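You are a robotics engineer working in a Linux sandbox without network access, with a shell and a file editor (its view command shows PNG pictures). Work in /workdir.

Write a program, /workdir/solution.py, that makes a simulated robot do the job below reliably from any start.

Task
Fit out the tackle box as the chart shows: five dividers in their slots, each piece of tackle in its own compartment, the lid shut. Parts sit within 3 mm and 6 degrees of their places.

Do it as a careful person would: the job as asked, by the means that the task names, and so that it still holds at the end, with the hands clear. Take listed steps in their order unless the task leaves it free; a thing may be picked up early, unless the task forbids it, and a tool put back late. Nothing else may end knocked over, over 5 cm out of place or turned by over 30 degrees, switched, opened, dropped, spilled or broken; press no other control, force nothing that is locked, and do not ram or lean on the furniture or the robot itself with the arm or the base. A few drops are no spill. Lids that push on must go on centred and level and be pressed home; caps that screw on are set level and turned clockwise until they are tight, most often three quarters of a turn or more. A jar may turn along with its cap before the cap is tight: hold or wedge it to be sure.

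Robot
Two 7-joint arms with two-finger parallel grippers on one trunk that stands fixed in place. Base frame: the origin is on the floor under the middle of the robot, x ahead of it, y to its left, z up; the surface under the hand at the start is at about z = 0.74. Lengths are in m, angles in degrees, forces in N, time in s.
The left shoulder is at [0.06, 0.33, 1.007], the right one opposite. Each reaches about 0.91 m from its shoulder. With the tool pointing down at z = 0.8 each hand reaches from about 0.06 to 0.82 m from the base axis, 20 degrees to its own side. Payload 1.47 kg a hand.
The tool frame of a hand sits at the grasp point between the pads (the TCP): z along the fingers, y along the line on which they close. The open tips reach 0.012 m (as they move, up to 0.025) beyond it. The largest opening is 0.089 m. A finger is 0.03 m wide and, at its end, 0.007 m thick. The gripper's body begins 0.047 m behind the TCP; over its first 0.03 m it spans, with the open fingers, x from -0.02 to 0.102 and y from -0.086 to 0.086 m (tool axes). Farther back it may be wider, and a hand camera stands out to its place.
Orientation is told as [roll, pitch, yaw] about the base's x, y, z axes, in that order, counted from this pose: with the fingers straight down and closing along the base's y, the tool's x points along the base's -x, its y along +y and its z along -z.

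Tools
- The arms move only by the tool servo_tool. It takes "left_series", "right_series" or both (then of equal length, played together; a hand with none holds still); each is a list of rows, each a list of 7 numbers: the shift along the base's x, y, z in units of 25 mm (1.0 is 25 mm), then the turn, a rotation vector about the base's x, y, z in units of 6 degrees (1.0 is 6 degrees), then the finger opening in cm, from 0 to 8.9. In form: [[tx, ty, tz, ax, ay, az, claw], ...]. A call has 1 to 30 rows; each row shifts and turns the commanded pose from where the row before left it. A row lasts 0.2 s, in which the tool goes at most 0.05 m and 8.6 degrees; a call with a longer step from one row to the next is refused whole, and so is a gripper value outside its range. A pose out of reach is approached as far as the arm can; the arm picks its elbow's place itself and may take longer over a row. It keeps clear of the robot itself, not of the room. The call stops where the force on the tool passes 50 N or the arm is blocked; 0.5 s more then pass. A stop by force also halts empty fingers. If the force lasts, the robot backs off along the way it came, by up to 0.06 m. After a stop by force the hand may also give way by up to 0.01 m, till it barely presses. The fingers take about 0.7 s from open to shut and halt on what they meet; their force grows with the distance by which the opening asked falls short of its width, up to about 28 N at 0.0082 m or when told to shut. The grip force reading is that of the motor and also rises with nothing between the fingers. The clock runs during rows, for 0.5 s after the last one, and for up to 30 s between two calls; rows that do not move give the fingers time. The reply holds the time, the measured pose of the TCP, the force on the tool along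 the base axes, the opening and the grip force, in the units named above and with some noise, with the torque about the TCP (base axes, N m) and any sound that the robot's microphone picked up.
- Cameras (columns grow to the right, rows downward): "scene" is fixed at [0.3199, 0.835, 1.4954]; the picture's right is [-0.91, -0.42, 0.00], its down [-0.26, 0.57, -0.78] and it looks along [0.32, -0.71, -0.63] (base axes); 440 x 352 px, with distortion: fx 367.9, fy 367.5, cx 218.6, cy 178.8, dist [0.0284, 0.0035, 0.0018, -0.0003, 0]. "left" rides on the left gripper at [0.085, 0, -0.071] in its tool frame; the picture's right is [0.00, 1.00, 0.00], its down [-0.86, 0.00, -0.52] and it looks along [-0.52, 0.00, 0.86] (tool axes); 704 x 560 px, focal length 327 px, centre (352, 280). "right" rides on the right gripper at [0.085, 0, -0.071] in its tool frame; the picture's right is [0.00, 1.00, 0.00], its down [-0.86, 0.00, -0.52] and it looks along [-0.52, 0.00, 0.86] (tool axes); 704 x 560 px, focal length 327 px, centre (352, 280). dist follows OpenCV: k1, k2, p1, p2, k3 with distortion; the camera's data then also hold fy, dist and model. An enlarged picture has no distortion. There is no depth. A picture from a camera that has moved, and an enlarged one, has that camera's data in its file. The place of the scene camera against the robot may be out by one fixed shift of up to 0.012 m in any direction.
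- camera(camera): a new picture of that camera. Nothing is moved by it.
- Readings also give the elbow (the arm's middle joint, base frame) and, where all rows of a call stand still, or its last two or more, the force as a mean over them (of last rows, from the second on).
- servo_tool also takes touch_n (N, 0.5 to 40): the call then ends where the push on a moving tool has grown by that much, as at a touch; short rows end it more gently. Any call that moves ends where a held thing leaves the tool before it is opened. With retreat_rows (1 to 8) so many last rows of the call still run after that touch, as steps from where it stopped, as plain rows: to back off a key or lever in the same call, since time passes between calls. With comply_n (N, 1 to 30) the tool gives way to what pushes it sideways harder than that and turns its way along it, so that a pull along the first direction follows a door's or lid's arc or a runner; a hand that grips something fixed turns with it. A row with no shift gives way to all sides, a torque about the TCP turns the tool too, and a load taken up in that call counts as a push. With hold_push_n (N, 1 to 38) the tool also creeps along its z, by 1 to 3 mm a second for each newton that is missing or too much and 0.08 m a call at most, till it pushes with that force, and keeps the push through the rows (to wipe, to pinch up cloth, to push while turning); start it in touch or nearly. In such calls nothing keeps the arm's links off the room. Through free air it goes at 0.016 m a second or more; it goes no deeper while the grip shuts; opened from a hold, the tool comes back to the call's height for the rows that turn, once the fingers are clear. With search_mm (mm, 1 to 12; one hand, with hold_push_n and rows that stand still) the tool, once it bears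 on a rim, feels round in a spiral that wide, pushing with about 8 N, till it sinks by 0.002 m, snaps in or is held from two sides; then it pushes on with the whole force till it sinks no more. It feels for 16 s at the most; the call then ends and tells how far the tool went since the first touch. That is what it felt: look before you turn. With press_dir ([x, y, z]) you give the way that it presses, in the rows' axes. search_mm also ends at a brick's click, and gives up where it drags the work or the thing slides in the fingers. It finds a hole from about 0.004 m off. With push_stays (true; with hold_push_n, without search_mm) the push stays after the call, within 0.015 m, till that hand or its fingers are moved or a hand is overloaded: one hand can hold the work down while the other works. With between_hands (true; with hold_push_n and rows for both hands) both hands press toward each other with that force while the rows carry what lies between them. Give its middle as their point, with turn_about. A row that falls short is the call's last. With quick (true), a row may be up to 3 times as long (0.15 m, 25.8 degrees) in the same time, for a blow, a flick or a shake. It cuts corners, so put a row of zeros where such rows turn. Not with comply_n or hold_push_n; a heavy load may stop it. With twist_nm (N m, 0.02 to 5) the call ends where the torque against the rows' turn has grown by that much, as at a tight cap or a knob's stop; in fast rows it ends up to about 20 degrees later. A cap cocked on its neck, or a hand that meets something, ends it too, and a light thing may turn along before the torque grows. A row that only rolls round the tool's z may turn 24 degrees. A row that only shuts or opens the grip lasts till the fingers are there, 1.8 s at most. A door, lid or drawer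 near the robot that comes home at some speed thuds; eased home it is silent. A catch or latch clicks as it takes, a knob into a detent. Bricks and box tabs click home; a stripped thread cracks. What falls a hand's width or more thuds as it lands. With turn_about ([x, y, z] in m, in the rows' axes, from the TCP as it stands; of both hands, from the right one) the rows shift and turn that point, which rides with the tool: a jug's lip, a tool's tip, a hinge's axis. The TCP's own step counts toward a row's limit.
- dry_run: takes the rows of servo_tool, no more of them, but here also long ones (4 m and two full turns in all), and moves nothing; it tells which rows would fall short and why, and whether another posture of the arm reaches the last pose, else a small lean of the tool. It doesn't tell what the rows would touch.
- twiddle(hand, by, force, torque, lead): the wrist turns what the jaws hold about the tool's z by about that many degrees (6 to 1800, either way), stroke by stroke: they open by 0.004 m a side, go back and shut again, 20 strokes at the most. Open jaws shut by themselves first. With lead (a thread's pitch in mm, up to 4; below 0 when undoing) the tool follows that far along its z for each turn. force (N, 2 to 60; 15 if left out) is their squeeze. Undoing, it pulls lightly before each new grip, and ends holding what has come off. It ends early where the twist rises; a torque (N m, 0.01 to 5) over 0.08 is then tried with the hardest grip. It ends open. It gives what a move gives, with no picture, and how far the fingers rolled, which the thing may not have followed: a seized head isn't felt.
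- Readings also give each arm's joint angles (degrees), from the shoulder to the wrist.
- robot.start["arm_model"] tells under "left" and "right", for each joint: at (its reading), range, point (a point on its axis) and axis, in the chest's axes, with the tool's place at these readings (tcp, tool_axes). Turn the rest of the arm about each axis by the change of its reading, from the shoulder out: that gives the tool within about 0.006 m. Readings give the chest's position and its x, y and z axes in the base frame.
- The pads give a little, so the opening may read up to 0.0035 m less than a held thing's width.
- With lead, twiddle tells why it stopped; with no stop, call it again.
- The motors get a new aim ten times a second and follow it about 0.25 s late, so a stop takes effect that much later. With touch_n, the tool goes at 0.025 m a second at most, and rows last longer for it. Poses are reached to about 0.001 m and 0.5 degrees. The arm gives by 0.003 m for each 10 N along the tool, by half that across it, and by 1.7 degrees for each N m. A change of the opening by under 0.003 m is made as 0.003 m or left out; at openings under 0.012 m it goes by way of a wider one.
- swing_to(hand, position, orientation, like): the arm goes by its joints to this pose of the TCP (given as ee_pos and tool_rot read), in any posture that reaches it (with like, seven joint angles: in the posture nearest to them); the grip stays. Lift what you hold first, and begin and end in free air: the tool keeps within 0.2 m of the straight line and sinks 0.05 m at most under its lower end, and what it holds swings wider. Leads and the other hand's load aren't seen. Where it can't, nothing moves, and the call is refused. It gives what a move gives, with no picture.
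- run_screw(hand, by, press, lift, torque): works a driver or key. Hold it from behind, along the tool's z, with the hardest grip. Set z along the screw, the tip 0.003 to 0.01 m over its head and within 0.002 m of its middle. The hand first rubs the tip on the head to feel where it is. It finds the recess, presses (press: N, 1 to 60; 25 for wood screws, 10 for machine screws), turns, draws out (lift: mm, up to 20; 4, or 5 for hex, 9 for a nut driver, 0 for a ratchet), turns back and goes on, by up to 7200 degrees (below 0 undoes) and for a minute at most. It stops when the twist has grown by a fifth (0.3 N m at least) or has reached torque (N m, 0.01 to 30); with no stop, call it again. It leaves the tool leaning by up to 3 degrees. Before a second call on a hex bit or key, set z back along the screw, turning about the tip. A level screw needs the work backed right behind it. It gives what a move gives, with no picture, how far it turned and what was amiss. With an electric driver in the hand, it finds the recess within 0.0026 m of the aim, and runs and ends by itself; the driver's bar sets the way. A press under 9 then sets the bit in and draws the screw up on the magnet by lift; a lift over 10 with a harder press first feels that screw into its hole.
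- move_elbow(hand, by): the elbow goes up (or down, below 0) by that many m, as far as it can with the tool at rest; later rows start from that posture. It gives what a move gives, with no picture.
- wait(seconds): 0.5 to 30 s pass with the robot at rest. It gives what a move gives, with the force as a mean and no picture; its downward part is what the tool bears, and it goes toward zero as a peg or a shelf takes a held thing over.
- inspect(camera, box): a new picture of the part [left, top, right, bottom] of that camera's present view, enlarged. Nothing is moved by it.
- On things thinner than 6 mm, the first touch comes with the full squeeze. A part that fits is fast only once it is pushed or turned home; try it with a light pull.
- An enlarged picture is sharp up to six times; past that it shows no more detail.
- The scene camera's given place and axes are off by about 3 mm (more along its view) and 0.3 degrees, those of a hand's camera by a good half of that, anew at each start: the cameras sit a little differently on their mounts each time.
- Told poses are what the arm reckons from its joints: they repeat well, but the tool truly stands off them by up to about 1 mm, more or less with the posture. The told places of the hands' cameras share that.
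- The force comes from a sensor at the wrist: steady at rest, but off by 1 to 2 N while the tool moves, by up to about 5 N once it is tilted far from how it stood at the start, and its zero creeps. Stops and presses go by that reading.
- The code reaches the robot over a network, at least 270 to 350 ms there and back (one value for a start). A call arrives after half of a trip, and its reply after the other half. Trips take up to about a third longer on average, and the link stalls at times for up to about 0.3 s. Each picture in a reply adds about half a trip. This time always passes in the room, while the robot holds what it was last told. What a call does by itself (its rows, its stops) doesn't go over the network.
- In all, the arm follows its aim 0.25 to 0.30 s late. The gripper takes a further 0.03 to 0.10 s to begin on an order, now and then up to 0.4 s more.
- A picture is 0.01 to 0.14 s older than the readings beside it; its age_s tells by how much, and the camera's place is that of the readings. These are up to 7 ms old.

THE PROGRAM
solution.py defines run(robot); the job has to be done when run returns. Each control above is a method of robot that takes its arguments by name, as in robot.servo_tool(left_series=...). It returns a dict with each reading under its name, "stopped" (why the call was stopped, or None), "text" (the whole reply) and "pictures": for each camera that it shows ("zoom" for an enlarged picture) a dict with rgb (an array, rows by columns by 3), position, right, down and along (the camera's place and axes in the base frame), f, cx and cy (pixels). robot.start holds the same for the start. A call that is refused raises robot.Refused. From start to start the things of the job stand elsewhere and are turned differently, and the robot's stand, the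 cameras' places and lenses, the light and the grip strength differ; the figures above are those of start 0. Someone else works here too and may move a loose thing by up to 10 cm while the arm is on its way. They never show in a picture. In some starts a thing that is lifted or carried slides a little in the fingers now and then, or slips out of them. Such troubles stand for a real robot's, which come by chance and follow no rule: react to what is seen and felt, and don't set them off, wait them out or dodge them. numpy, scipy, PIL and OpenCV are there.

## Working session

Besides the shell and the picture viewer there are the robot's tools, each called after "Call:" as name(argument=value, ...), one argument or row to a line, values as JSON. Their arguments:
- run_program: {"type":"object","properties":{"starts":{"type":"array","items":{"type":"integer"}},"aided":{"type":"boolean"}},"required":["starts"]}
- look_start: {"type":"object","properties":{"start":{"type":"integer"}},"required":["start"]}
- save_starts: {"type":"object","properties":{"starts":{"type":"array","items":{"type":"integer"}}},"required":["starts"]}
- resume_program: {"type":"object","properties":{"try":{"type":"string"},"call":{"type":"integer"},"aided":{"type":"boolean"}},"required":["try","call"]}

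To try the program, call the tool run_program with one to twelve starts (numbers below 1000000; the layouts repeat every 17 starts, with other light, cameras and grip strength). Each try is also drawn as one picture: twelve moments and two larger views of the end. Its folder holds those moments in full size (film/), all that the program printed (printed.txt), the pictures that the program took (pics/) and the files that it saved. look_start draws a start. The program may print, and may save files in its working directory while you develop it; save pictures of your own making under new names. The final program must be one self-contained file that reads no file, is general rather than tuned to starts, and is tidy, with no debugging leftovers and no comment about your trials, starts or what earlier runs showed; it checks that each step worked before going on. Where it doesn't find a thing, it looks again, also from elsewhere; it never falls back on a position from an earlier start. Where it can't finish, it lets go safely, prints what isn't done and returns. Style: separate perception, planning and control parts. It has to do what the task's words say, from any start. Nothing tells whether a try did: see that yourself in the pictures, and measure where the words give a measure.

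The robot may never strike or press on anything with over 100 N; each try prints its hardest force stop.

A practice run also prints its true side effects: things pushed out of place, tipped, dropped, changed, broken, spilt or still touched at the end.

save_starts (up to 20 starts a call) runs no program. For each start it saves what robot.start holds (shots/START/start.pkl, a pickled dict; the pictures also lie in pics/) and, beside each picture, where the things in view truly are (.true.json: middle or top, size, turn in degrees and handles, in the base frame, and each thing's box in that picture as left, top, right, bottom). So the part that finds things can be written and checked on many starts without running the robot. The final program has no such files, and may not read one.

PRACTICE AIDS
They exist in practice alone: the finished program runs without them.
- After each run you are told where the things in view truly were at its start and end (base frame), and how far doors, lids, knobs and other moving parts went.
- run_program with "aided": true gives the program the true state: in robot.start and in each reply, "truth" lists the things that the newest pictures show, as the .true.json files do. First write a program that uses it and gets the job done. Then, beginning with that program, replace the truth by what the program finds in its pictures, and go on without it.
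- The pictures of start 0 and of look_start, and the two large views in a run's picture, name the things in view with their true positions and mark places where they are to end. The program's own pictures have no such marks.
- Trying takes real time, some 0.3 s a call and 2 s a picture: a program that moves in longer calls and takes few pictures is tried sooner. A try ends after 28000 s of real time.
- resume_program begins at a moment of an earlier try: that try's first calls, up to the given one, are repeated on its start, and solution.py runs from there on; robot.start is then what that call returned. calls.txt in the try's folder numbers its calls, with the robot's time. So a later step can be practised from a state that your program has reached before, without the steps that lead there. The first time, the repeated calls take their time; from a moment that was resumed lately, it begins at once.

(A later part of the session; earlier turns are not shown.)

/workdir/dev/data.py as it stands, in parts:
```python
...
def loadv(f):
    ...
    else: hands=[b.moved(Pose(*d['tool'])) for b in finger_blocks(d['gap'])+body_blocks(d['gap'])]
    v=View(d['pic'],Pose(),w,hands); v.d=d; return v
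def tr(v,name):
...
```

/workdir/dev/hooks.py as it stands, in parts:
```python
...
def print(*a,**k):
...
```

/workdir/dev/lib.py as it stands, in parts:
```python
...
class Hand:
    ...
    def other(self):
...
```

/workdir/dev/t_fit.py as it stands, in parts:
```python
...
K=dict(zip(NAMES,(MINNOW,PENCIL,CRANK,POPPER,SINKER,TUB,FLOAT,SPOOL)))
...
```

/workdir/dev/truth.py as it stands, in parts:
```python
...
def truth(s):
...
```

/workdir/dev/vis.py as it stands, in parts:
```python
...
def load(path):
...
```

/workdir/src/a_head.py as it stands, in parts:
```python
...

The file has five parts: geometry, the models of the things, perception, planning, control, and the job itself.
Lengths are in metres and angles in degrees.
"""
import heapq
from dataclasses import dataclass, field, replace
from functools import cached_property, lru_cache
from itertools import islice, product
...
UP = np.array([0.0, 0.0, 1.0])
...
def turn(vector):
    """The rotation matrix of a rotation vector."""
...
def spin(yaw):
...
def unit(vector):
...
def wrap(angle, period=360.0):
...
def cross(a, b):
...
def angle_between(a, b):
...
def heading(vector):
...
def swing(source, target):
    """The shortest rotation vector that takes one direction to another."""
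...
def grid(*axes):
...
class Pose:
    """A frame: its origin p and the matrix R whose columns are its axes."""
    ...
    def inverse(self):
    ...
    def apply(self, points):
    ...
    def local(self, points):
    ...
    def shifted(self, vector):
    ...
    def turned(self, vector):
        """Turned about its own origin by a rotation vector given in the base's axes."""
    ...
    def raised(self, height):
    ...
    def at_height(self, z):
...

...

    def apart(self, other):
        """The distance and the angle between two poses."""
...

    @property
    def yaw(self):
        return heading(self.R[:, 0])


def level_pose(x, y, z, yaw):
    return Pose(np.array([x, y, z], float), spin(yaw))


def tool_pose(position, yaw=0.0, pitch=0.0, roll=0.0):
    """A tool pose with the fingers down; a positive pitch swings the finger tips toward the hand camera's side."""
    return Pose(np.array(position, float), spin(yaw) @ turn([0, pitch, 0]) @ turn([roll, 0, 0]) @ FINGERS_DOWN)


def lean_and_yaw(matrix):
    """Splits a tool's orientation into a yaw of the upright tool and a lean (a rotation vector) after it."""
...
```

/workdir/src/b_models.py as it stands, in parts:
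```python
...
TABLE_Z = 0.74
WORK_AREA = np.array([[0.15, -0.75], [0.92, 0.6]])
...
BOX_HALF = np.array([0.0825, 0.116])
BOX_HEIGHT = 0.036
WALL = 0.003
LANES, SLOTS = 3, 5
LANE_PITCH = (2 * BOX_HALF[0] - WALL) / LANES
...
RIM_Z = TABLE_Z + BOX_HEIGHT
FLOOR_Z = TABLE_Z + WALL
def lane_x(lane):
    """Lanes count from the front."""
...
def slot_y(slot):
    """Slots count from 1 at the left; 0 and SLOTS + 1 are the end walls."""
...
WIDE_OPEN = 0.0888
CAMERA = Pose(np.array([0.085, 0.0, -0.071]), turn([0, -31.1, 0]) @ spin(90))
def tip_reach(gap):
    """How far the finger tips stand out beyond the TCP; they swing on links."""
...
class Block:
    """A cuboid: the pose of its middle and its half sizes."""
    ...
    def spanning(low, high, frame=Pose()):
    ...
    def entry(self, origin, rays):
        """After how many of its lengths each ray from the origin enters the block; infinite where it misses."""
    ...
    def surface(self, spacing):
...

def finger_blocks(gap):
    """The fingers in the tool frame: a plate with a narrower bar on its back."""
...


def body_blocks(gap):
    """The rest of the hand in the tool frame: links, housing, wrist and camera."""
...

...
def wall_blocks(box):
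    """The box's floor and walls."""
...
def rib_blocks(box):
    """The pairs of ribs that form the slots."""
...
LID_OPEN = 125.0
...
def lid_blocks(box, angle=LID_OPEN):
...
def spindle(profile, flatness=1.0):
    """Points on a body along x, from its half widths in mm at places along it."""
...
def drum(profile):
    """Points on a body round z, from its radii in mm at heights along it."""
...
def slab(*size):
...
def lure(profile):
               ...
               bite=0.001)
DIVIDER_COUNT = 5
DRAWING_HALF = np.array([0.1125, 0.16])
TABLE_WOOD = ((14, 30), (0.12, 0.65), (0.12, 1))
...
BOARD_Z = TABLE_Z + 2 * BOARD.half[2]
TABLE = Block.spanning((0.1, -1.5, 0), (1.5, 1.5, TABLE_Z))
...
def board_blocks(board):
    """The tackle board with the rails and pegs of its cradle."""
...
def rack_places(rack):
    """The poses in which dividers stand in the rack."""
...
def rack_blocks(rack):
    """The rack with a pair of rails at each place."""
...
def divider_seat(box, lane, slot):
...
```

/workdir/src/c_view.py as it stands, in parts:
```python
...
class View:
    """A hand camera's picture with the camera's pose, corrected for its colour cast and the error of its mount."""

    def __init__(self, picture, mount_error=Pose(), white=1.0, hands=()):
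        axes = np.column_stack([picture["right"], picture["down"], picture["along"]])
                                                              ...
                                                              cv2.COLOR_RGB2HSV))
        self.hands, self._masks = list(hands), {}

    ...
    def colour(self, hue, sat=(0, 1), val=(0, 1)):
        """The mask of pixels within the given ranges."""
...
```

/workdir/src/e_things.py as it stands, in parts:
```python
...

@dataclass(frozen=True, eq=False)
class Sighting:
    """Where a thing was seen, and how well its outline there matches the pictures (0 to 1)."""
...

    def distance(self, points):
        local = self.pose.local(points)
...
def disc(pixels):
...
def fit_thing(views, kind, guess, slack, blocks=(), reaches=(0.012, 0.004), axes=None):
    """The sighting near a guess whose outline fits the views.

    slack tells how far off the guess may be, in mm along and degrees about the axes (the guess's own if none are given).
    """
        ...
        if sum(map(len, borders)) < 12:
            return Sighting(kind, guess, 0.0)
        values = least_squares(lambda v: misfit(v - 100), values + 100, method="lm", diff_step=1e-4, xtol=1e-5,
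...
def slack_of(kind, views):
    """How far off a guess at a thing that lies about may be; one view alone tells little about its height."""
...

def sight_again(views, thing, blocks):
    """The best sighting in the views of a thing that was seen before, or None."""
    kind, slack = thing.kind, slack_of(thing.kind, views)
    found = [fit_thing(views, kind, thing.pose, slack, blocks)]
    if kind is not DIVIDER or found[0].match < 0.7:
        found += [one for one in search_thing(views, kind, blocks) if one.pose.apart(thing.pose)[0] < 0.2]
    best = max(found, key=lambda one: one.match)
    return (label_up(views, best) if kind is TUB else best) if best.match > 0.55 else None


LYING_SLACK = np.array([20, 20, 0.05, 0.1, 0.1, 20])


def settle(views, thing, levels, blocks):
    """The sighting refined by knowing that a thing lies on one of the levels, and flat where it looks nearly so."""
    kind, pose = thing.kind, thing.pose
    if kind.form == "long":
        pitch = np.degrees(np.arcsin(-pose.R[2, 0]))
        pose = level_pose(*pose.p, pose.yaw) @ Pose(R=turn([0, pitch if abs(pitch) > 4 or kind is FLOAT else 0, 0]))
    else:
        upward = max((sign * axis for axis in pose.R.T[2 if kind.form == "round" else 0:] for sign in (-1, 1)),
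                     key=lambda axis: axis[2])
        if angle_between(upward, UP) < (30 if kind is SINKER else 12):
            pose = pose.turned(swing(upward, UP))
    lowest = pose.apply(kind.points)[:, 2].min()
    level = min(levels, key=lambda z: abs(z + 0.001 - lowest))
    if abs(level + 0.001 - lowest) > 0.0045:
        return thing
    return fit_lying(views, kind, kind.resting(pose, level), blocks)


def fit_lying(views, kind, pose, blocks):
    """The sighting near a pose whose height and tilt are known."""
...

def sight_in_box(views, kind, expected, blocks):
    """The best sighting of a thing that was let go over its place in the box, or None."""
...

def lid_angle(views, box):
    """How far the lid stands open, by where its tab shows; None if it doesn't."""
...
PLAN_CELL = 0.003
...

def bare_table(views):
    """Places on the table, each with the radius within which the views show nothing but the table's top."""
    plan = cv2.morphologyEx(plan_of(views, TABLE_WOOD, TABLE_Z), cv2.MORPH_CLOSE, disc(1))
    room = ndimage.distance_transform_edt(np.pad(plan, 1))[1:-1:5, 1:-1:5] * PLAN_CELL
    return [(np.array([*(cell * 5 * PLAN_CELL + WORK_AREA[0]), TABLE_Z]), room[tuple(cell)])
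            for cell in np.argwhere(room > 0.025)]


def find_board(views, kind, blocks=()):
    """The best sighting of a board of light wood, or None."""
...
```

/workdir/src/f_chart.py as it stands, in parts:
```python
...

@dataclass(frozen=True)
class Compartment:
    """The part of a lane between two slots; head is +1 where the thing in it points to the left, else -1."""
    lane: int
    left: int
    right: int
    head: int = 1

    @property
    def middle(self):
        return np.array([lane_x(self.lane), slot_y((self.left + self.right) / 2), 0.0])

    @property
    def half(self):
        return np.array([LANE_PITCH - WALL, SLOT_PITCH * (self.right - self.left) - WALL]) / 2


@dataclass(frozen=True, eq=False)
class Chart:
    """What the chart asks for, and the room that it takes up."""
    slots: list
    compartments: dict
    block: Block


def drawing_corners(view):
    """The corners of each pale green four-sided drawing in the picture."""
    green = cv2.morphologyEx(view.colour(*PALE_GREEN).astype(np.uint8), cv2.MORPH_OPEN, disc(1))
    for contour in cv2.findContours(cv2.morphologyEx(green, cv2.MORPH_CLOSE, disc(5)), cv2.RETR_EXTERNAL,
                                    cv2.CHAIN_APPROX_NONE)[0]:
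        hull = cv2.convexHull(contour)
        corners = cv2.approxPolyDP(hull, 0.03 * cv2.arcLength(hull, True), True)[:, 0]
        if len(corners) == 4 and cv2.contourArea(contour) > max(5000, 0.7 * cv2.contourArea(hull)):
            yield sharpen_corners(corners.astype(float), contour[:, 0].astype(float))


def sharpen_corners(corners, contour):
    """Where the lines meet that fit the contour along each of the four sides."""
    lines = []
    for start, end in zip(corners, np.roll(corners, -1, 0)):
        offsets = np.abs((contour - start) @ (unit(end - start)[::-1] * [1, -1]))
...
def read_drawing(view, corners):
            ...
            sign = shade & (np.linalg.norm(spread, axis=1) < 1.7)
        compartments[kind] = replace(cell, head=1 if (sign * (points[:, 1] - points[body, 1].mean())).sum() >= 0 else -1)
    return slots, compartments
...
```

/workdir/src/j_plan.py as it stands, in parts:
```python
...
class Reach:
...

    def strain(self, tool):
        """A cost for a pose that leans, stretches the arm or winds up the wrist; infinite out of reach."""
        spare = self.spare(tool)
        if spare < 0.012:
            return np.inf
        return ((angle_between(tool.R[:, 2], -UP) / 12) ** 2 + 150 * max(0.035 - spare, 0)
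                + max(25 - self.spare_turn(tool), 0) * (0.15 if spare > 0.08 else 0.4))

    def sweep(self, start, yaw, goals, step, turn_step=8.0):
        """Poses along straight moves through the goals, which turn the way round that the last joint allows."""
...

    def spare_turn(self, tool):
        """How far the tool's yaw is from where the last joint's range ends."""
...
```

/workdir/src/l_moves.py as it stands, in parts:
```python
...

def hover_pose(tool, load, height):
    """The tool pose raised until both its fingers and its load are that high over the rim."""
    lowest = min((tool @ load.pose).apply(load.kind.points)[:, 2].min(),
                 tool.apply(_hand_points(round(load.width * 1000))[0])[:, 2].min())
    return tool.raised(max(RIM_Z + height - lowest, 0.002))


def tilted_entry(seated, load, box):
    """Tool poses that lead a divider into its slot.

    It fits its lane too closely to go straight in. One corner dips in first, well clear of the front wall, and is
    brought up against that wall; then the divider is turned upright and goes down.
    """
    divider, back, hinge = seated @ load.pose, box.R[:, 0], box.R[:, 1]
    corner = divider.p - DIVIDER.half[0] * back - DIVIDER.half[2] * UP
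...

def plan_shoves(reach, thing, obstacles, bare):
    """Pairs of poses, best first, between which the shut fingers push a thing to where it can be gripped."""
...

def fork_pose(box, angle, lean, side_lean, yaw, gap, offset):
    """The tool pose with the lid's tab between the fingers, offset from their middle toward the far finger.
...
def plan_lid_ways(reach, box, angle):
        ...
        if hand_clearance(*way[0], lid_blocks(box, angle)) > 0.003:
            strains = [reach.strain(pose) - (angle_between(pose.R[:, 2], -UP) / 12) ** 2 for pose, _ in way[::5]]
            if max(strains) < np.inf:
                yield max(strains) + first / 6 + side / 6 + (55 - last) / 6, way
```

View /workdir/start0/pics/000_right.png

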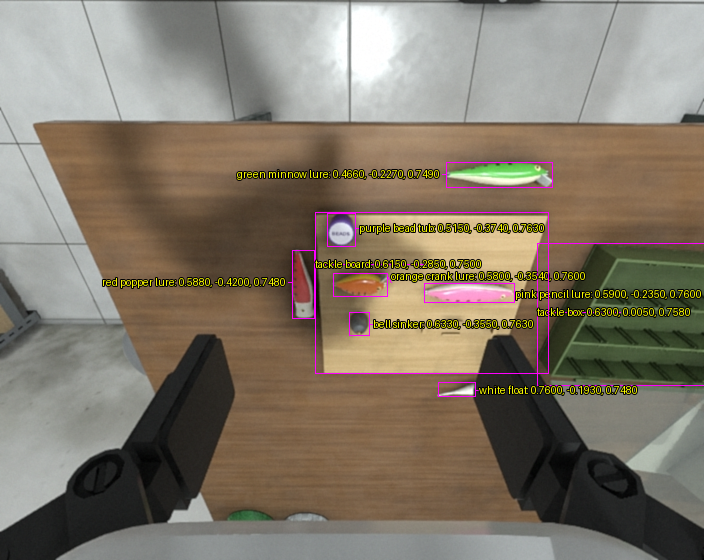

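```bash
cd /workdir && cp -r src src_old1 && python - <<'EOF'
import re
p='src/a_head.py'; s=open(p).read()
s=s.replace("The file has five parts: geometry, the models of the things, perception, planning, control, and the job itself.",
"The file has six parts: geometry, the models of the things, perception, planning, control, and the job itself.")
s=s.replace("import heapq\n","import heapq\nfrom collections import Counter\n")
open(p,'w').write(s)

p='src/b_models.py'; s=open(p).read()
a=s.index('def finger_blocks'); b=s.index('def body_blocks')
s=s[:a]+'''PAD_HALF = 0.015


def finger_blocks(gap):
    """The fingers in the tool frame: a plate with a narrower bar on its back, which tapers toward the tip."""
    tip, pad = tip_reach(gap), gap / 2
    layers = ((PAD_HALF, 0, 0.0075, 0), (0.009, 0.0075, 0.01, 0.0015), (0.009, 0.01, 0.0137, 0.006))
    return [Block.spanning((-width, side * (pad + inner), tip - low), (width, side * (pad + outer), tip - 0.044))
            for side in (-1, 1) for width, inner, outer, low in layers]


'''+s[b:]
a=s.index('@dataclass(frozen=True, eq=False)\nclass Kind'); b=s.index('DIVIDER_COUNT = 5')
s=s[:a]+'''@dataclass(frozen=True)
class Hold:
    """A place for the pads on a thing, with a cost for choosing it.

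    The finger tips reach past the thing's middle by the bite. Lengthwise the pads are centred on the place or, with a
    side of -1 or 1, begin there and lie wholly on that side of it.
    """
    bite: float
    place: float = 0.0
    side: int = 0
    cost: float = 0.0


def lure_holds(tails, waist):
    """Fingers fit into a lane only round a lure's thin tail; its waist serves for moving it on the table."""
    return (*(Hold(0.006, place, -1, cost) for cost, place in enumerate(tails)), Hold(0.0055, waist, 0, 3))


@dataclass(frozen=True, eq=False)
class Kind:
    """A kind of thing: its convex parts, and the ranges of hue, saturation and value of its own colour.

    A long thing has x toward its head or its white stem, a round one z along its axis, a plate y through its faces.
    A mottled thing shows its own colour on at least the coloured share of its outline, round the mark along its x.
    """
    name: str
    form: str
    parts: tuple
    colour: tuple
    holds: tuple = ()
    mottled: bool = True
    coloured: float = 0.4
    mark: float = 0.0
    pitch: float = 0.0

    @cached_property
    def points(self):
        return np.concatenate(self.parts)

    @cached_property
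    def half(self):
        return np.abs(self.points).max(0)

    @cached_property
    def faces(self):
        return [np.unique(ConvexHull(part).equations.round(6), axis=0) for part in self.parts]

    @cached_property
    def skin(self):
        """Points about a millimetre apart along all of the thing's edges."""
        edges = [part[[face[corner - 1], face[corner]]] for part in self.parts for face in ConvexHull(part).simplices
                 for corner in range(3)]
        points = np.concatenate([np.linspace(*edge, int(np.linalg.norm(edge[1] - edge[0]) / 0.001) + 2)
                                 for edge in edges])
        return points[np.unique(points.round(3), axis=0, return_index=True)[1]]

    @cached_property
    def rough_skin(self):
        return self.skin[np.unique(np.round(self.skin / 0.004), axis=0, return_index=True)[1]]

    def resting(self, pose, z):
        """The pose at that height at which the thing's lowest point lies on the level z."""
        return pose.raised(z - pose.apply(self.points)[:, 2].min())


MINNOW = Kind("minnow", "long", (lure({45: 2, 38: 5.5, 30: 8.3, 20: 9.9, 10: 10.2, 0: 9.6, -10: 8.2, -45: 2}),),
              ((100, 150), (0.3, 1), (0.12, 1)), lure_holds((-0.02, -0.014), 0.008))
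PENCIL = Kind("pencil", "long",
              (lure({46: 2.5, 38: 5.5, 28: 8, 15: 9.6, 0: 10.5, -12: 10.2, -24: 8.6, -35: 6.1, -46: 2}),),
              ((300, 345), (0.16, 1), (0.15, 1)), (*lure_holds((-0.022, -0.027), -0.003), Hold(0.006, 0.022, 1, 1)))
CRANK = Kind("crank", "long", (lure({27: 2, 23: 7.5, 17: 10.8, 10: 12.3, 3: 12.5, -6: 11, -15: 7.5, -27: 2}),),
             ((19, 31), (0.62, 1), (0.2, 1)), lure_holds((-0.0085, -0.011), 0.004))
POPPER = Kind("popper", "long", (lure({40: 11, 10: 11.5, 0: 11, -10: 9.3, -20: 7, -40: 2.3}),),
              ((347, 369), (0.42, 1), (0.12, 1)), lure_holds((-0.019, -0.014), 0.005), mark=-0.005)
FLOAT = Kind("float", "long", (spindle({27: 1.3, 10: 4.8, -2: 7.5, -10: 8.8, -15: 8.8, -22: 6, -26: 2}),
                               spindle({50: 1.3, 20: 1.3}), spindle({-20: 2, -50: 2})),
             ((6, 20), (0.58, 1), (0.2, 1)),
             (Hold(0.0055, -0.002), Hold(0.0055, -0.009, 0, 0.5), Hold(0.0055, 0.004, 1, 4)),
             coloured=0.12, mark=-0.026, pitch=7.0)
SINKER = Kind("sinker", "round", (drum({-11.5: 10, -9.5: 11, -3: 10, 4: 7.3, 8.5: 3}),),
              ((0, 360), (0, 0.17), (0.1, 0.62)), (Hold(0.001), Hold(0.0065)))
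TUB = Kind("bead tub", "round", (drum({-11: 12, 5.5: 12}), drum({5.5: 13, 11: 13})), ((240, 290), (0.3, 1), (0.08, 1)),
           (Hold(-0.0062, cost=1), Hold(0.002)), coloured=0.2)
SPOOL = Kind("leader spool", "round", (drum({-8: 21, 8: 21}),), ((200, 235), (0.35, 1), (0.1, 1)), (Hold(0.002),))
TACKLE = (MINNOW, PENCIL, CRANK, POPPER, SINKER, TUB, FLOAT, SPOOL)

DIVIDER = Kind("divider", "plate", (slab(50, 3, 31),), ((30, 50), (0.54, 1), (0.1, 1)), (Hold(0.001),), mottled=False)
'''+s[b:]
open(p,'w').write(s)

p='src/c_view.py'; s=open(p).read()
s=s.replace("def __init__(self, picture, mount_error=Pose(), white=1.0, hands=()):","def __init__(self, picture, side, mount_error, white, hands):")
s=s.replace("self.hands, self._masks = list(hands), {}","self.side, self.hands, self._masks = side, list(hands), {}")
open(p,'w').write(s)

p='src/f_chart.py'; s=open(p).read()
a=s.index('    @property\n    def middle'); b=s.index('@dataclass(frozen=True, eq=False)\nclass Chart')
s=s[:a]+'''    @property
    def ends(self):
        return np.array([slot_y(self.right) + DIVIDER.half[1] * (self.right <= SLOTS),
                         slot_y(self.left) - DIVIDER.half[1] * (self.left > 0)])

    @property
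    def middle(self):
        return np.array([lane_x(self.lane), self.ends.mean(), 0.0])

    @property
    def half(self):
        return np.array([LANE_PITCH - WALL, np.ptp(self.ends)]) / 2


'''+s[b:]
s=s.replace("        compartments[kind] = replace(cell, head=1 if (sign * (points[:, 1] - points[body, 1].mean())).sum() >= 0 else -1)",
"        leftward = (sign * (points[:, 1] - points[body, 1].mean())).sum()\n        compartments[kind] = replace(cell, head=1 if leftward >= 0 else -1)")
open(p,'w').write(s)

p='src/e_things.py'; s=open(p).read()
a=s.index('@dataclass(frozen=True, eq=False)\nclass Sighting'); b=s.index('    def distance(self, points):')
s=s[:a]+'''@dataclass(eq=False)
class Sighting:
    """Where a thing was seen, and how well its outline there matches the views (0 to 1; 0 for a mere guess)."""
    kind: Kind
    pose: Pose
    match: float = 0.0
    views: tuple = ()

    def adopt(self, other):
        self.pose, self.match, self.views = other.pose, other.match, other.views

'''+s[b:]
s=s.replace("    slack tells how far off the guess may be, in mm along and degrees about the axes (the guess's own if none are given).",
"    slack tells how far off the guess may be, in mm along and degrees about the axes (its own if none are given).")
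s=s.replace("return Sighting(kind, guess, 0.0)","return Sighting(kind, guess)")
a=s.index('def sight_again'); b=s.index('def fit_lying')
s=s[:a]+'''def sight_again(views, thing, blocks):
    """The best sighting in the views of a thing that is expected at a pose, or None."""
    kind, slack = thing.kind, slack_of(thing.kind, views)
    found = [fit_thing(views, kind, thing.pose, slack, blocks)]
    if kind is not DIVIDER or found[0].match < 0.7:
        found += [one for one in search_thing(views, kind, blocks) if one.pose.apart(thing.pose)[0] < 0.2]
    best = max(found, key=lambda one: one.match + 0.02 * (one is found[0]))
    return (label_up(views, best) if kind is TUB else best) if best.match > 0.5 else None


LYING_SLACK = np.array([20, 20, 0.05, 0.1, 0.1, 20])


def settle(views, thing, levels, blocks):
    """The sighting refined by knowing that a thing lies on one of the levels, and flat where it looks nearly so."""
    kind, pose = thing.kind, thing.pose
    if kind.form == "long":
        pitch = np.degrees(np.arcsin(-pose.R[2, 0]))
        pose = level_pose(*pose.p, pose.yaw) @ Pose(R=turn([0, pitch if abs(pitch - kind.pitch) > 4 else kind.pitch, 0]))
    else:
        upward = max((sign * axis for axis in pose.R.T[2 if kind.form == "round" else 0:] for sign in (-1, 1)),
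                     key=lambda axis: axis[2])
        if angle_between(upward, UP) < (30 if kind is SINKER else 12):
            pose = pose.turned(swing(upward, UP))
    lowest = pose.apply(kind.points)[:, 2].min()
    level = min(levels, key=lambda z: abs(z + 0.001 - lowest))
    lying, gap = fit_lying(views, kind, kind.resting(pose, level), blocks), abs(level + 0.001 - lowest)
    return lying if gap < 0.0045 or (gap < 0.01 and lying.match > thing.match - 0.08) else thing


'''+s[b:]
a=s.index('def sight_in_box'); b=s.index('def lid_angle')
s=s[:a]+s[b:]
a=s.index('def bare_table'); b=s.index('def find_board')
s=s[:a]+'''def bare_table(views):
    """A plan that tells how far round each place the views show nothing but the table's top."""
    plan = cv2.morphologyEx(plan_of(views, TABLE_WOOD, TABLE_Z), cv2.MORPH_CLOSE, disc(1))
    return ndimage.distance_transform_edt(np.pad(plan, 1))[1:-1, 1:-1] * PLAN_CELL


'''+s[b:]
open(p,'w').write(s)

p='src/j_plan.py'; s=open(p).read()
a=s.index('    def strain(self'); b=s.index('    def sweep(')
s=s[:a]+'''    def strain(self, tool):
        """A cost for a pose that stretches the arm or winds up the wrist; infinite out of reach."""
        spare = self.spare(tool)
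        if spare < 0.012:
            return np.inf
        spare_turn = 180 - abs(wrap(lean_and_yaw(tool.R)[1] - self.middle_yaw(tool)))
        return 150 * max(0.035 - spare, 0) + max(25 - spare_turn, 0) * (0.15 if spare > 0.08 else 0.4)

'''+s[b:]
a=s.index('    def spare_turn(')
s=s[:a].rstrip()+'''


def lean_cost(rise):
    """A cost for a tool whose fingers point along a direction with that z."""
    return (np.degrees(np.arccos(np.clip(-rise, -1, 1))) / 12) ** 2


@lru_cache(maxsize=None)
def hand_points(fifths_of_mm):
    gap = fifths_of_mm / 5000
    return (np.concatenate([block.surface(0.004) for block in finger_blocks(gap)]),
            np.concatenate([block.surface(0.014) for block in body_blocks(gap)]))


def finger_points(tool, gap):
    return tool.apply(hand_points(round(gap * 5000))[0])


def body_points(tool, gap):
    return tool.apply(hand_points(round(gap * 5000))[1])


def distances(points, obstacles, enough):
    """The least distance of the points from each obstacle that may be nearer than enough; below 0 inside it."""
    middle = (points.min(0) + points.max(0)) / 2
    radius = np.linalg.norm(points - middle, axis=1).max()
    return (float(obstacle.distance(points).min()) for obstacle in obstacles
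            if obstacle.distance(middle) - radius < enough)


def clearance(points, obstacles, enough=0.03):
    return min([enough, *distances(points, obstacles, enough)])


def is_clear(points, obstacles, margin):
    return all(distance >= margin for distance in distances(points, obstacles, margin))


def hand_clearance(tool, gap, obstacles, enough=0.03):
    return clearance(body_points(tool, gap), obstacles, clearance(finger_points(tool, gap), obstacles, enough))


def nearby(obstacles, point, radius):
    """The obstacles within a radius of a point, nearest first."""
    return sorted((obstacle for obstacle in obstacles if obstacle.distance(point) < radius),
                  key=lambda obstacle: obstacle.distance(point))

'''
open(p,'w').write(s)
EOF
cat > src/k_scene.py <<'EOF'

@dataclass
class Scene:
    """What is known of the table at present. It is stale once something is found to have been moved."""
    box: Pose = None
    lid: float = LID_OPEN
    chart: Chart = None
    board: Pose = None
    rack: Pose = None
    things: list = field(default_factory=list)
    seated: set = field(default_factory=set)
    bare: dict = field(default_factory=dict)
    stale: bool = False

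    def move_box(self, box):
        """Takes a new pose of the box; what lies in it goes along."""
        box = box.at_height(RIM_Z)
        for thing in self.things:
            if self.is_over_box(thing.pose.p):
                thing.pose = box @ self.box.inverse() @ thing.pose
        self.box = box

    def things_of(self, kind):
        return [thing for thing in self.things if thing.kind is kind]

    def is_over_box(self, point, margin=0.0):
        return (np.abs(self.box.local(point)[:2]) < BOX_HALF + margin).all()

    def is_seated(self, thing):
        return thing.kind is DIVIDER and any(thing.pose.apart(divider_seat(self.box, *slot))[0] < 0.012
                                             for slot in self.seated)

    def is_packed(self, kind):
        return any(thing.match > 0 and lies_in(thing, self.box, self.chart.compartments[kind])
                   for thing in self.things_of(kind))

    def levels(self, thing):
        """The heights on which a thing may lie where it is."""
        return (FLOOR_Z, RIM_Z) if self.is_over_box(thing.pose.p) else (TABLE_Z, BOARD_Z)

    def room(self, points):
        """How far round each of the points the table is bare."""
        cells = ((points[:, :2] - WORK_AREA[0]) / PLAN_CELL).T
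        return np.max([np.zeros(len(points))]
                      + [ndimage.map_coordinates(plan, cells, order=0) for plan in self.bare.values()], 0)

    def screens(self, thing=None):
        """What may hide a thing from a camera."""
        if self.box is None:
            return []
        return (wall_blocks(self.box) + lid_blocks(self.box, self.lid) + ([self.chart.block] if self.chart else [])
                + [Block(divider_seat(self.box, *slot), DIVIDER.half) for slot in self.seated]
                + [Block(other.pose, DIVIDER.half) for other in self.things_of(DIVIDER) if thing and other is not thing])

    def obstacles(self, apart_from=None):
        return ([TABLE] + self.screens() + (rib_blocks(self.box) if self.box else [])
                + (board_blocks(self.board) if self.board else []) + (rack_blocks(self.rack) if self.rack else [])
                + [thing for thing in self.things if thing is not apart_from])


def lies_in(thing, box, cell):
    """Whether a thing lies down in a compartment."""
    points = box.local(thing.pose.apply(thing.kind.points)) - cell.middle
    return (np.abs(points[:, :2]) < cell.half + 0.005).all() and points[:, 2].max() < -0.001


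def lies_neatly(thing, box, cell):
    """Whether a thing lies in the middle of a compartment and the way round that the chart shows."""
    kind, pose = thing.kind, box.inverse() @ thing.pose
    if kind.form == "long":
        angle = abs(wrap(pose.yaw - 90 * cell.head))
    else:
        angle = angle_between(pose.R[:, 2] * (np.sign(pose.R[2, 2]) if kind is SPOOL else 1), UP)
    return np.linalg.norm((pose.p - cell.middle)[:2]) < 0.003 and angle < 6


# ---- Ways and viewpoints ---------------------------------------------------------------------------------------------

def plan_route(reach, start, yaw, goal, gap, obstacles, load):
    """Poses to pass through to a goal, with the hand and its load clear of the obstacles; None if there are none."""
    def room(pose):
        free = hand_clearance(pose, gap, obstacles, 0.02)
        return free if load is None else clearance(load.points(pose), obstacles, free)

    def routes():
        yield [goal]
        for drawn_in, height in product((0.02, 0.1, 0.2), (0.8, 0.85, 0.9, 0.98)):
            height = max(height, min(start.p[2], goal.p[2]))
            yield [*(reach.within(pose.at_height(max(pose.p[2], height)), drawn_in) for pose in (start, goal)), goal]

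    if room(goal) < 0:
        return None
    wanted, best = min(room(start), room(goal)) - 0.003, (0.0, None)
    for route in routes():
        least = np.inf
        for pose in reach.sweep(start, yaw, route, 0.02, 12.0):
            least = min(least, room(pose), 0.02 + reach.spare(pose))
            if least < min(best[0], wanted):
                break
        if least >= wanted:
            return route
        if least > best[0]:
            best = (least, route)
    return best[1]


def camera_pose(position, target, above=8.0):
    """The tool pose that has its camera at a position, looking over a target so that the fingers don't hide it."""
    sight = np.asarray(target) - position
    pitch = angle_between(CAMERA.R[:, 2], UP) - angle_between(sight, -UP) - above
    return Pose(np.array(position, float), tool_pose(position, heading(sight), pitch).R) @ Pose(-CAMERA.p)


def close_view(reach, point, yaw, obstacles):
    """The cost and the tool pose of the best view of a point from near by, with a yaw near the given one; or None."""
    options = []
    for offset, pitch, roll in product((-15, 0, 15), (0, -15, 15, -30), (0, -15, 15)):
        tool = tool_pose(point, yaw + offset, pitch, roll) @ Pose(np.array([0, 0, -0.1]))
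        options.append((reach.strain(tool) + lean_cost(tool.R[2, 2]) + abs(offset) / 10, tool))
    for cost, tool in sorted(options, key=lambda option: option[0]):
        camera = (tool @ CAMERA).p
        if (cost < np.inf and hand_clearance(tool, WIDE_OPEN, obstacles) > 0.02
                and all(block.entry(camera, point - camera) > 0.8 for block in obstacles if isinstance(block, Block))):
            return cost, tool
    return None


def watch_posts(box, sign, bearings):
    """Tool poses at one side of the box, from which the camera sees what is held over it."""
    return [camera_pose(box.apply(spin(-sign * bearing) @ [-0.35, 0, 0.15]), box.p) for bearing in bearings]


# ---- Taking hold and letting go --------------------------------------------------------------------------------------

@dataclass(frozen=True, eq=False)
class Load:
    """A thing between the fingers: its pose in the tool frame and the opening that it leaves them."""
    kind: Kind
    pose: Pose
    width: float

    @property
    def opening(self):
        """An opening that just frees it."""
        return self.width + (0.008 if self.kind is DIVIDER else 0.0022)

    def points(self, tool):
        return (tool @ self.pose).apply(self.kind.rough_skin)


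@dataclass(frozen=True, eq=False)
class Grasp:
    """A tool pose round a thing, the load that it makes, and the opening to come with."""
    tool: Pose
    load: Load
    opening: float

    @property
    def way_in(self):
        return most_downward(self.tool.R[:, 1])


@dataclass(frozen=True, eq=False)
class Rest:
    """A pose in which a thing may be left, from how high it may be let go, and how far along its x it may be shifted."""
    pose: Pose
    cost: float
    drop: float
    leeway: float = 0.0


@dataclass(frozen=True, eq=False)
class Release:
    """Where to let go of a thing for a rest; it is then above that rest by the drop and beside it by the shift."""
    rest: Rest
    tool: Pose
    drop: float
    shift: np.ndarray


COST_LIMIT = 48.0
GENTLE_DROP = 0.012
PAD = grid(np.linspace(-PAD_HALF, PAD_HALF, 61), [0.0], np.linspace(-0.012, 0, 13))


def most_downward(closing):
    return unit(closing * closing[2] - UP)


def closing_lines(thing):
    """The directions along which the fingers may close on a thing, each with the pose to go by and the holds."""
    kind, pose = thing.kind, thing.pose
    if kind.form == "plate":
        by_edges = tuple(Hold(0.0013, place, 0, 2) for place in (-0.01, 0.01, 0.0))
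        lines = [(pose.R[:, 1], kind.holds)] if abs(pose.R[2, 1]) < 0.8 else []
        lines += [(line, by_edges) for line in pose.R.T[::2] if abs(line[2]) < 0.55 and abs(pose.R[2, 1]) > 0.3]
        return [(sign * line, pose, holds) for line, holds in lines for sign in (-1, 1)]
    axis = pose.R[:, 0 if kind.form == "long" else 2]
    upright = abs(axis[2]) > 0.7
    level = unit(cross(axis, [0, 1, 0] if upright else UP))
    lines = [turn(axis * angle) @ level for angle in range(0, 360, 15 if upright else 10)]
    if kind.form == "long":
        return [(line, pose, kind.holds) for line in lines if abs(line[2]) < 0.55]
    return [(line, Pose(pose.p, np.column_stack([cross(line, axis), line, axis])),
             kind.holds if upright else (Hold(0.0055),)) for line in lines if abs(line[2]) < 0.55]


def tips_at(pose, axes, hold):
    """The tool's axes at the middle between the finger tips, placed for a hold on a thing."""
    line, pad = axes[:, 1], PAD @ axes.T
    along, down = min(pose.R.T, key=lambda axis: abs(axis[2]) + 5 * abs(axis @ line)), most_downward(line)
    depth = pad @ down
    chord = (pad @ along)[depth > depth.max() - (0.006 if hold.side else 0.003)]
    edge = np.interp(hold.side, (-1, 1), (chord.max(), chord.min()))
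    return Pose(pose.p + (hold.place - edge) * along + (hold.bite - depth.max()) * down, axes)


def grasp_at(kind, pose, tips, hold, obstacles):
    """The cost of the best grasp with the finger tips about as given, and that grasp; None where there's no room."""
    skin, down = tips.local(pose.apply(kind.skin)), most_downward(tips.R[:, 1])
    between = skin[(np.abs(skin[:, 0]) <= PAD_HALF) & (skin[:, 2] <= 0), 1]
    if len(between) < 4:
        return None
    width, thin = np.ptp(between), kind is DIVIDER and hold not in kind.holds
    asides = (0,) if hold.side or thin else (0, -0.004, 0.004, -0.008, 0.008)
    shorts = (0, 0.0015, 0.003) if hold.bite > 0.005 else (0,)
    options = [(abs(aside) * 300 + short * 1500 + cost, aside, short, play) for aside, short, (play, cost)
               in product(asides, shorts, ((0.018, 0), (0.012, 2), (0.007, 5), (0.0045, 9)))]
    near, margin = nearby(obstacles, tips.p, 0.07), 0.0001 if thin else 0.0012
    for cost, aside, short, play in sorted(options):
        tool = tips.shifted(tips.R @ [aside, 0, -tip_reach(width)] - short * down)
        if all(is_clear(finger_points(tool.shifted(-back * down), gap), near, margin)
               for back, gap in ((0, width), (0, width + 1.15 * play), (0.015, width + 1.15 * play))):
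            room = min(clearance(body_points(tool.shifted(-back * down), gap), obstacles, 0.015)
                       for back, gap in ((0, width + play), (0.065, max(width + play, 0.05))))
            grasp = Grasp(tool, Load(kind, tool.inverse() @ pose, width), width + play)
            return (cost + 300 * (0.015 - room), grasp) if room > 0.005 else None
    return None


def release_at(reach, load, rest, obstacles):
    """The cost of letting go as near to a rest as the hand has room for, and that release; None where it has none."""
    lowest = rest.pose @ load.pose.inverse()
    if reach.strain(lowest.raised(0.04)) == np.inf:
        return None
    near, options = nearby(obstacles, lowest.p, 0.06), []

    def fits(tool):
        return all(is_clear(finger_points(tool.raised(up), gap), near, margin) for up in (0, 0.008, 0.016)
                   for gap, margin in ((load.width, 0.001), (load.opening, 0.0001)))

    for slide in (0, 0.0015, -0.0015, 0.003, -0.003, 0.0038, 0.005, -0.005, 0.007):
        shift, cost = slide * unit(rest.pose.R[:, 0] * [1, 1, 0] + 1e-9), (slide / 0.002) ** 2
        if abs(slide) > rest.leeway or any(cost >= option[0] for option in options):
            continue
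        if fits(lowest.shifted(shift).raised(rest.drop)):
            drop = next((drop for drop in np.arange(0, rest.drop, 0.0015) if fits(lowest.shifted(shift).raised(drop))),
                        rest.drop)
            options.append((cost + (drop / 0.004) ** 2, Release(rest, lowest.shifted(shift).raised(drop), drop, shift)))
    if not options:
        return None
    cost, release = min(options, key=lambda option: option[0])
    room = clearance(body_points(release.tool, load.opening), obstacles, 0.012)
    return (cost + reach.strain(release.tool.raised(0.03)) + 300 * (0.012 - room), release) if room > 0.005 else None


def in_order(options, work_out, patience=25):
    """Yields (cost, result), cheap ones first; work_out gives an option's further cost and its result, or None."""
    ready = []
    for number, (cost, *option) in enumerate(sorted(options, key=lambda option: option[0])):
        while ready and (ready[0][0] <= cost or len(ready) >= patience):
            yield heapq.heappop(ready)[::2]
        worked = work_out(*option) if cost < COST_LIMIT else None
        if worked:
            heapq.heappush(ready, (cost + worked[0], number, worked[1]))
    yield from (entry[::2] for entry in sorted(ready))


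def plan_releases(reach, load, rests, obstacles):
    """The ways, best first, to leave a load in one of the rests."""
    return in_order([(rest.cost + lean_cost(rest.pose.R[2] @ load.pose.R[2]), rest) for rest in rests],
                    lambda rest: release_at(reach, load, rest, obstacles))


def approaches(reach, thing):
    """The ways to come at a thing: each one's cost, the thing's pose to go by, the finger tips' pose and the hold."""
    pitches = (0, -8, 8, -16, 16, -24, 24, -34, 34, -45, 45, -52, 52)
    for (line, pose, holds), pitch in product(closing_lines(thing), pitches):
        along = turn(line * pitch) @ most_downward(line)
        for hold in holds:
            tips = tips_at(pose, np.column_stack([cross(line, along), line, along]), hold)
            cost = reach.strain(tips.shifted(0.03 * UP - 0.025 * along)) + lean_cost(along[2]) + 18 * line[2] ** 2
            if cost < COST_LIMIT:
                yield cost + hold.cost, pose, tips, hold


def plan_grasps(reach, thing, obstacles):
    """The easy grasps of a thing, best first, wherever it is to go."""
    options = sorted(approaches(reach, thing), key=lambda option: option[0])[:24]
    return in_order(options, lambda *approach: grasp_at(thing.kind, *approach, obstacles))


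def plan_transfers(reach, thing, rests, obstacles):
    """The pairs of a grasp and a release, best first, that bring a thing to one of the rests."""
    near, options = nearby(obstacles, thing.pose.p, 0.3), []
    ups, rest_costs = np.reshape([rest.pose.R[2] for rest in rests], (-1, 3)), [rest.cost for rest in rests]
    for cost, pose, tips, hold in approaches(reach, thing):
        costs = cost + lean_cost(ups @ pose.R.T @ tips.R[:, 2]) + rest_costs
        options += [(costs[index], (pose, tips, hold), rests[index]) for index in np.flatnonzero(costs < COST_LIMIT)]

    @lru_cache(maxsize=None)
    def grasp_for(approach):
        return grasp_at(thing.kind, *approach, near)

    def work_out(approach, rest):
        grasp = grasp_for(approach)
        release = grasp and release_at(reach, grasp[1].load, rest, obstacles)
        return release and (grasp[0] + release[0], (grasp[1], release[1]))

    return in_order(options, work_out)


def compartment_rests(box, cell, kind, rough=False):
    """The ways to lie in a compartment as the chart shows it; if rough, any way up and let go from the rim's height."""
    if kind.form == "long":
        turns = [(0.15 * abs(roll) + (pitch / 4) ** 2,
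                  spin(90 * cell.head) @ turn([0, kind.pitch + pitch, 0]) @ turn([roll, 0, 0]))
                 for roll, pitch in product((0, -10, 10, -20, 20) if rough else (0, -10, 10), (0, -7, 7))]
    else:
        sides = (0, 180) if kind is SPOOL else range(0, 360, 90) if rough else (0,)
        turns = [(3 * (roll != pitch), spin(yaw) @ turn([roll, pitch, 0]) @ turn([0, side, 0]))
                 for yaw, side in product(range(0, 360, 90), sides)
                 for roll, pitch in ((0, 0), (7, 0), (-7, 0), (0, 7), (0, -7))]
    leeway = cell.half[1] - kind.half[0] - 0.0015 if kind.form == "long" else 0.0
    return [Rest(kind.resting(box @ Pose(cell.middle, axes), FLOOR_Z + 0.0005), cost, 0.034 if rough else GENTLE_DROP,
                 leeway) for cost, axes in turns]


def slot_rests(box, lane, slot):
    return [Rest(divider_seat(box, lane, slot) @ Pose(R=turn([over, 0, 0]) @ spin(yaw)), 0.0, GENTLE_DROP)
            for over, yaw in product((0, 180), (0, 180))]


def table_turns(scene, kind):
    """The costs and the orientations, in the box's axes, of the ways in which a thing may be set on the table."""
    if kind.form == "long":
        head = 90 * scene.chart.compartments[kind].head
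        return [(abs(yaw) / 20 + (pitch / 6) ** 2 + abs(roll) / 6,
                 spin(head + yaw) @ turn([0, kind.pitch + pitch, 0]) @ turn([roll, 0, 0]))
                for yaw, pitch, roll in product((0, -45, 45, -90, 90, 180), (0, -12, 12), (0, -12, 12))]
    if kind.form == "round":
        sides = ((0, 0), (0, 180)) if kind is SPOOL else ((0, 0), (14, 90), (14, 270), (32, 180))
        return [(cost, spin(yaw) @ turn([0, side, 0])) for (cost, side), yaw in product(sides, range(0, 360, 30))]
    return [(36 * (side % 180 > 0) + abs(wrap(yaw, 180)) / 45, spin(yaw) @ turn([side, 0, 0]))
            for side, yaw in product(range(0, 360, 90), range(0, 360, 30))]


def table_rests(scene, kind, start, apart_from=None):
    """Rests on bare parts of the table, preferably in front of the box, where both hands can get at a thing."""
    obstacles, ideal = scene.obstacles(apart_from)[1:], scene.box.apply([-BOX_HALF[0] - 0.045, 0, -BOX_HEIGHT])
    spots = np.pad(grid(*(np.arange(low, high, 0.01) for low, high in WORK_AREA.T)), ((0, 0), (0, 1)))
    spots = spots[scene.room(spots) > 0.03] + TABLE_Z * UP
    costs = (np.linalg.norm(spots - ideal, axis=1) + 0.4 * np.linalg.norm(spots - start, axis=1)
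             - 2 * np.minimum(scene.room(spots), 0.055))
    chosen = []
    for spot in spots[np.argsort(costs)]:
        if (len(chosen) < 4 and all(np.linalg.norm(spot - other) > 0.07 for other in chosen)
                and is_clear(spot + UP * np.array([[0.005], [0.06], [0.12]]), obstacles, 0.04)):
            chosen.append(spot)
    rests = [Rest(kind.resting(Pose(spot, scene.box.R @ axes), TABLE_Z), cost + 1.5 * number,
                  0.0 if kind is DIVIDER else 0.006)
             for (number, spot), (cost, axes) in product(enumerate(chosen), table_turns(scene, kind))]
    return [rest for rest in rests for points in [rest.pose.apply(kind.rough_skin)]
            if scene.room(points).min() > 0.015 and is_clear(points, obstacles, 0.02)]

EOF
python - <<'EOF'
p='/workdir/src/l_moves.py'; s=open(p).read()
a=s.index('def hover_pose'); b=s.index('def tilted_entry')
s=s[:a]+'''def hover_pose(tool, load, height):
    """The tool pose raised until both its fingers and its load are that high over the rim."""
    lowest = min(load.points(tool)[:, 2].min(), finger_points(tool, load.width)[:, 2].min())
    return tool.raised(max(RIM_Z + height - lowest, 0.002))


def straight_entry(release, load):
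    """Tool poses that lower a piece of tackle. Once the fingers are inside, they give up the margin at their side."""
    length = np.linalg.norm(release.shift)
    back = release.shift * min(length, 0.0012) / max(length, 1e-6)
    return [hover_pose(release.tool, load, 0.004), release.tool.raised(0.004), release.tool.shifted(-back)]


'''+s[b:]
a=s.index('def plan_shoves'); b=s.index('def fork_pose')
s=s[:a]+'''def shove_ways(reach, thing, scene):
    """The costs, headings and lengths of the shoves after which a thing could be gripped."""
    kind, near = thing.kind, nearby(scene.obstacles(thing), thing.pose.p, 0.3)
    points = thing.pose.apply(kind.rough_skin)
    upper = points[points[:, 2] > points[:, 2].min() + 0.002]
    ways = thing.pose.yaw + np.array([90, -90, 60, -60, 120, -120, 0, 180]) if kind.form == "long" else range(0, 360, 30)
    for number, way in enumerate(ways):
        along, margin = spin(way)[:, 0], min(clearance(upper, near), 0) - 0.0005
        for length in (0.012, 0.025, 0.04):
            moved = Sighting(kind, thing.pose.shifted(along * length))
            if not (all(is_clear(upper + along * part, near, margin) for part in np.arange(0.004, length, 0.004))
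                    and (scene.is_over_box(thing.pose.p) or scene.room(moved.pose.p + [0.03 * along])[0] > 0.005)):
                break
            ease = next(plan_grasps(reach, moved, near), None)
            if ease:
                yield ease[0] + 100 * length + (number // 2 if kind.form == "long" else 0), way, length


def plan_shoves(reach, thing, scene):
    """Pairs of poses, best first, between which the shut fingers push a thing to where it can be gripped."""
    near, heights = nearby(scene.obstacles(thing), thing.pose.p, 0.3), thing.pose.apply(thing.kind.points)[:, 2]
    low, top, options = heights.min(), heights.max(), []
    for cost, way, length in shove_ways(reach, thing, scene):
        for yaw, pitch, roll in product(range(0, 360, 90), *[(0, -15, 15, -30, 30)] * 2):
            tool = tool_pose(thing.pose.p + 0.025 * UP, way + yaw, pitch, roll)
            options.append((cost + reach.strain(tool) + lean_cost(tool.R[2, 2]), tool, spin(way)[:, 0], length))

    def work_out(tool, along, length):
        for height in np.arange(low + min(0.003, (top - low) / 4), top - min(0.0025, (top - low) / 2), 0.0015):
            lowered = tool.raised(height - finger_points(tool, 0.0)[:, 2].min())
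            front = finger_points(lowered, 0.0)
            front = front[front[:, 2] < top]
            front = front[front @ along > (front @ along).max() - 0.002].mean(0)
            starts = (lowered.shifted((thing.pose.p - front) * [1, 1, 0] - back * along)
                      for back in np.arange(0, 0.1, 0.001))
            start = next(pose for pose in starts if is_clear(finger_points(pose, 0.0), [thing], 0.002))
            path = [start.raised(0.03)] + [start.shifted(along * part) for part in np.linspace(0, length + 0.003, 5)]
            if all(is_clear(finger_points(pose, 0.0), near, 0.0005) and is_clear(body_points(pose, 0.0), near, 0.006)
                   for pose in path):
                return 300 * (height - low), (start, path[-1])
        return None

    return (result for _, result in in_order(options, work_out))


'''+s[b:]
s=s.replace("strains = [reach.strain(pose) - (angle_between(pose.R[:, 2], -UP) / 12) ** 2 for pose, _ in way[::5]]\n            if max(strains) < np.inf:\n                yield max(strains) +",
"strain = max(reach.strain(pose) for pose, _ in way[::5])\n            if strain < np.inf:\n                yield strain +")
open(p,'w').write(s)

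p='/workdir/dev/data.py'; s=open(p).read()
s=s.replace("View(d['pic'],Pose(),w,hands)","View(d['pic'],d.get('side'),Pose(),w,hands)")
open(p,'w').write(s)
EOF
cat > dev/t_plan.py <<'EOF'
import sys,time; sys.path.insert(0,'dev')
from t_fit import *
from truth import truth
CELLS={MINNOW:(2,0,3),PENCIL:(2,3,6),CRANK:(1,0,2),POPPER:(1,2,5),SINKER:(1,5,6),TUB:(0,0,1),FLOAT:(0,1,4),SPOOL:(0,4,6)}
SL=[(0,1),(0,4),(1,2),(1,5),(2,3)]
def scene_of(s):
    T=truth(s); g=lambda n:[t for t in T if n in t['name']]
    b=[t for t in T if t['name']=='tackle box'][0]; sc=Scene(level_pose(*b['centre'][:2],RIM_Z,b['yaw']+90))
    for t in g('tackle board'): sc.board=level_pose(*t['centre'][:2],.746,t['yaw']+90)
    for t in g('divider board'): sc.rack=level_pose(*t['centre'][:2],.746,t['yaw']+90)
    for n,k in K.items():
        for t in g(n)[:1]:
            p=level_pose(*t['centre'],t['yaw']+180)
            if k.form=='round': p=p@Pose(R=turn([t['tilt'],0,0]))
            if k is FLOAT: p=p@Pose(R=turn([0,7,0]))
            sc.things.append(Sighting(k,p,1))
    if sc.rack: sc.things+=[Sighting(DIVIDER,p,1) for p in rack_places(sc.rack)]
    sc.chart=Chart(SL,{k:Compartment(*c) for k,c in CELLS.items()},Block(Pose(np.array([3.,0,0])),np.ones(3)*.1))
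    ax=[np.arange(l,h,PLAN_CELL) for l,h in WORK_AREA.T]; pl=np.ones((len(ax[0]),len(ax[1]))); pl[ax[0]<sc.box.p[0]-.19]=0
    sc.bare={'x':ndimage.distance_transform_edt(np.pad(pl,1))[1:-1,1:-1]*PLAN_CELL}
    return sc
def d(c,g,r):
    l=lambda t:'%d/%d'%(lean_and_yaw(t.R)[1],angle_between(t.R[:,2],-UP))
    return 'c%.0f %s>%s w%.0f d%.0f s%.0f'%(c,l(g.tool),l(r.tool),1000*g.load.width,1000*r.drop,1000*np.linalg.norm(r.shift))
def reaches(s):
    st=pickle.load(open(f'shots/{s}/start.pkl','rb')); return {x:Reach.of(st,x) for x in ('left','right')}
if __name__=='__main__':
  for s in map(int,sys.argv[1:]):
    R=reaches(s); sc=scene_of(s); out=[]; t0=time.time()
    for th,sl in zip(sc.things_of(DIVIDER),SL):
        p=next(plan_transfers(R['left'],th,slot_rests(sc.box,*sl),sc.obstacles(th)),None); out.append('%.0f'%p[0] if p else 'NONE')
    sc.seated=set(SL); out=['div '+','.join(out)]
    for th in sc.things:
        if th.kind is DIVIDER: continue
        t1=time.time()
        p=next(plan_transfers(R['right'],th,compartment_rests(sc.box,Compartment(*CELLS[th.kind]),th.kind),sc.obstacles(th)),None)
        o=((d(p[0],*p[1]) if p[0]>18 or s==2 else '%.0f'%p[0]) if p else 'NONE')
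        if not p:
            p=next(plan_transfers(R['right'],th,table_rests(sc,th.kind,th.pose.p,th),sc.obstacles(th)),None); o+=' relay '+(d(p[0],*p[1]) if p else 'NONE')
        out.append(th.kind.name[:3]+' '+o+(' (%.0fs)'%(time.time()-t1) if time.time()-t1>4 else ''))
    print(s,'%.0fs'%(time.time()-t0),' | '.join(out),flush=True)
EOF
dev/build.sh lib; timeout 550 python dev/t_plan.py 2 0 1 3
```

```text
Traceback (most recent call last):
  File "/workdir/dev/t_plan.py", line 31, in <module>
    p=next(plan_transfers(R['left'],th,slot_rests(sc.box,*sl),sc.obstacles(th)),None); out.append('%.0f'%p[0] if p else 'NONE')
  File "/workdir/dev/lib.py", line 1423, in in_order
    worked = work_out(*option) if cost < COST_LIMIT else None
             ~~~~~~~~^^^^^^^^^
  File "/workdir/dev/lib.py", line 1467, in work_out
    release = grasp and release_at(reach, grasp[1].load, rest, obstacles)
                        ~~~~~~~~~~^^^^^^^^^^^^^^^^^^^^^^^^^^^^^^^^^^^^^^^
  File "/workdir/dev/lib.py", line 1406, in release_at
    if fits(lowest.shifted(shift).raised(rest.drop)):
       ~~~~^^^^^^^^^^^^^^^^^^^^^^^^^^^^^^^^^^^^^^^^^
  File "/workdir/dev/lib.py", line 1399, in fits
    return all(is_clear(finger_points(tool.raised(up), gap), near, margin) for up in (0, 0.008, 0.016)
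  File "/workdir/dev/lib.py", line 1400, in <genexpr>
    for gap, margin in ((load.width, 0.001), (load.opening, 0.0001)))
                                              ^^^^^^^^^^^^
AttributeError: 'Load' object has no attribute 'opening'
```

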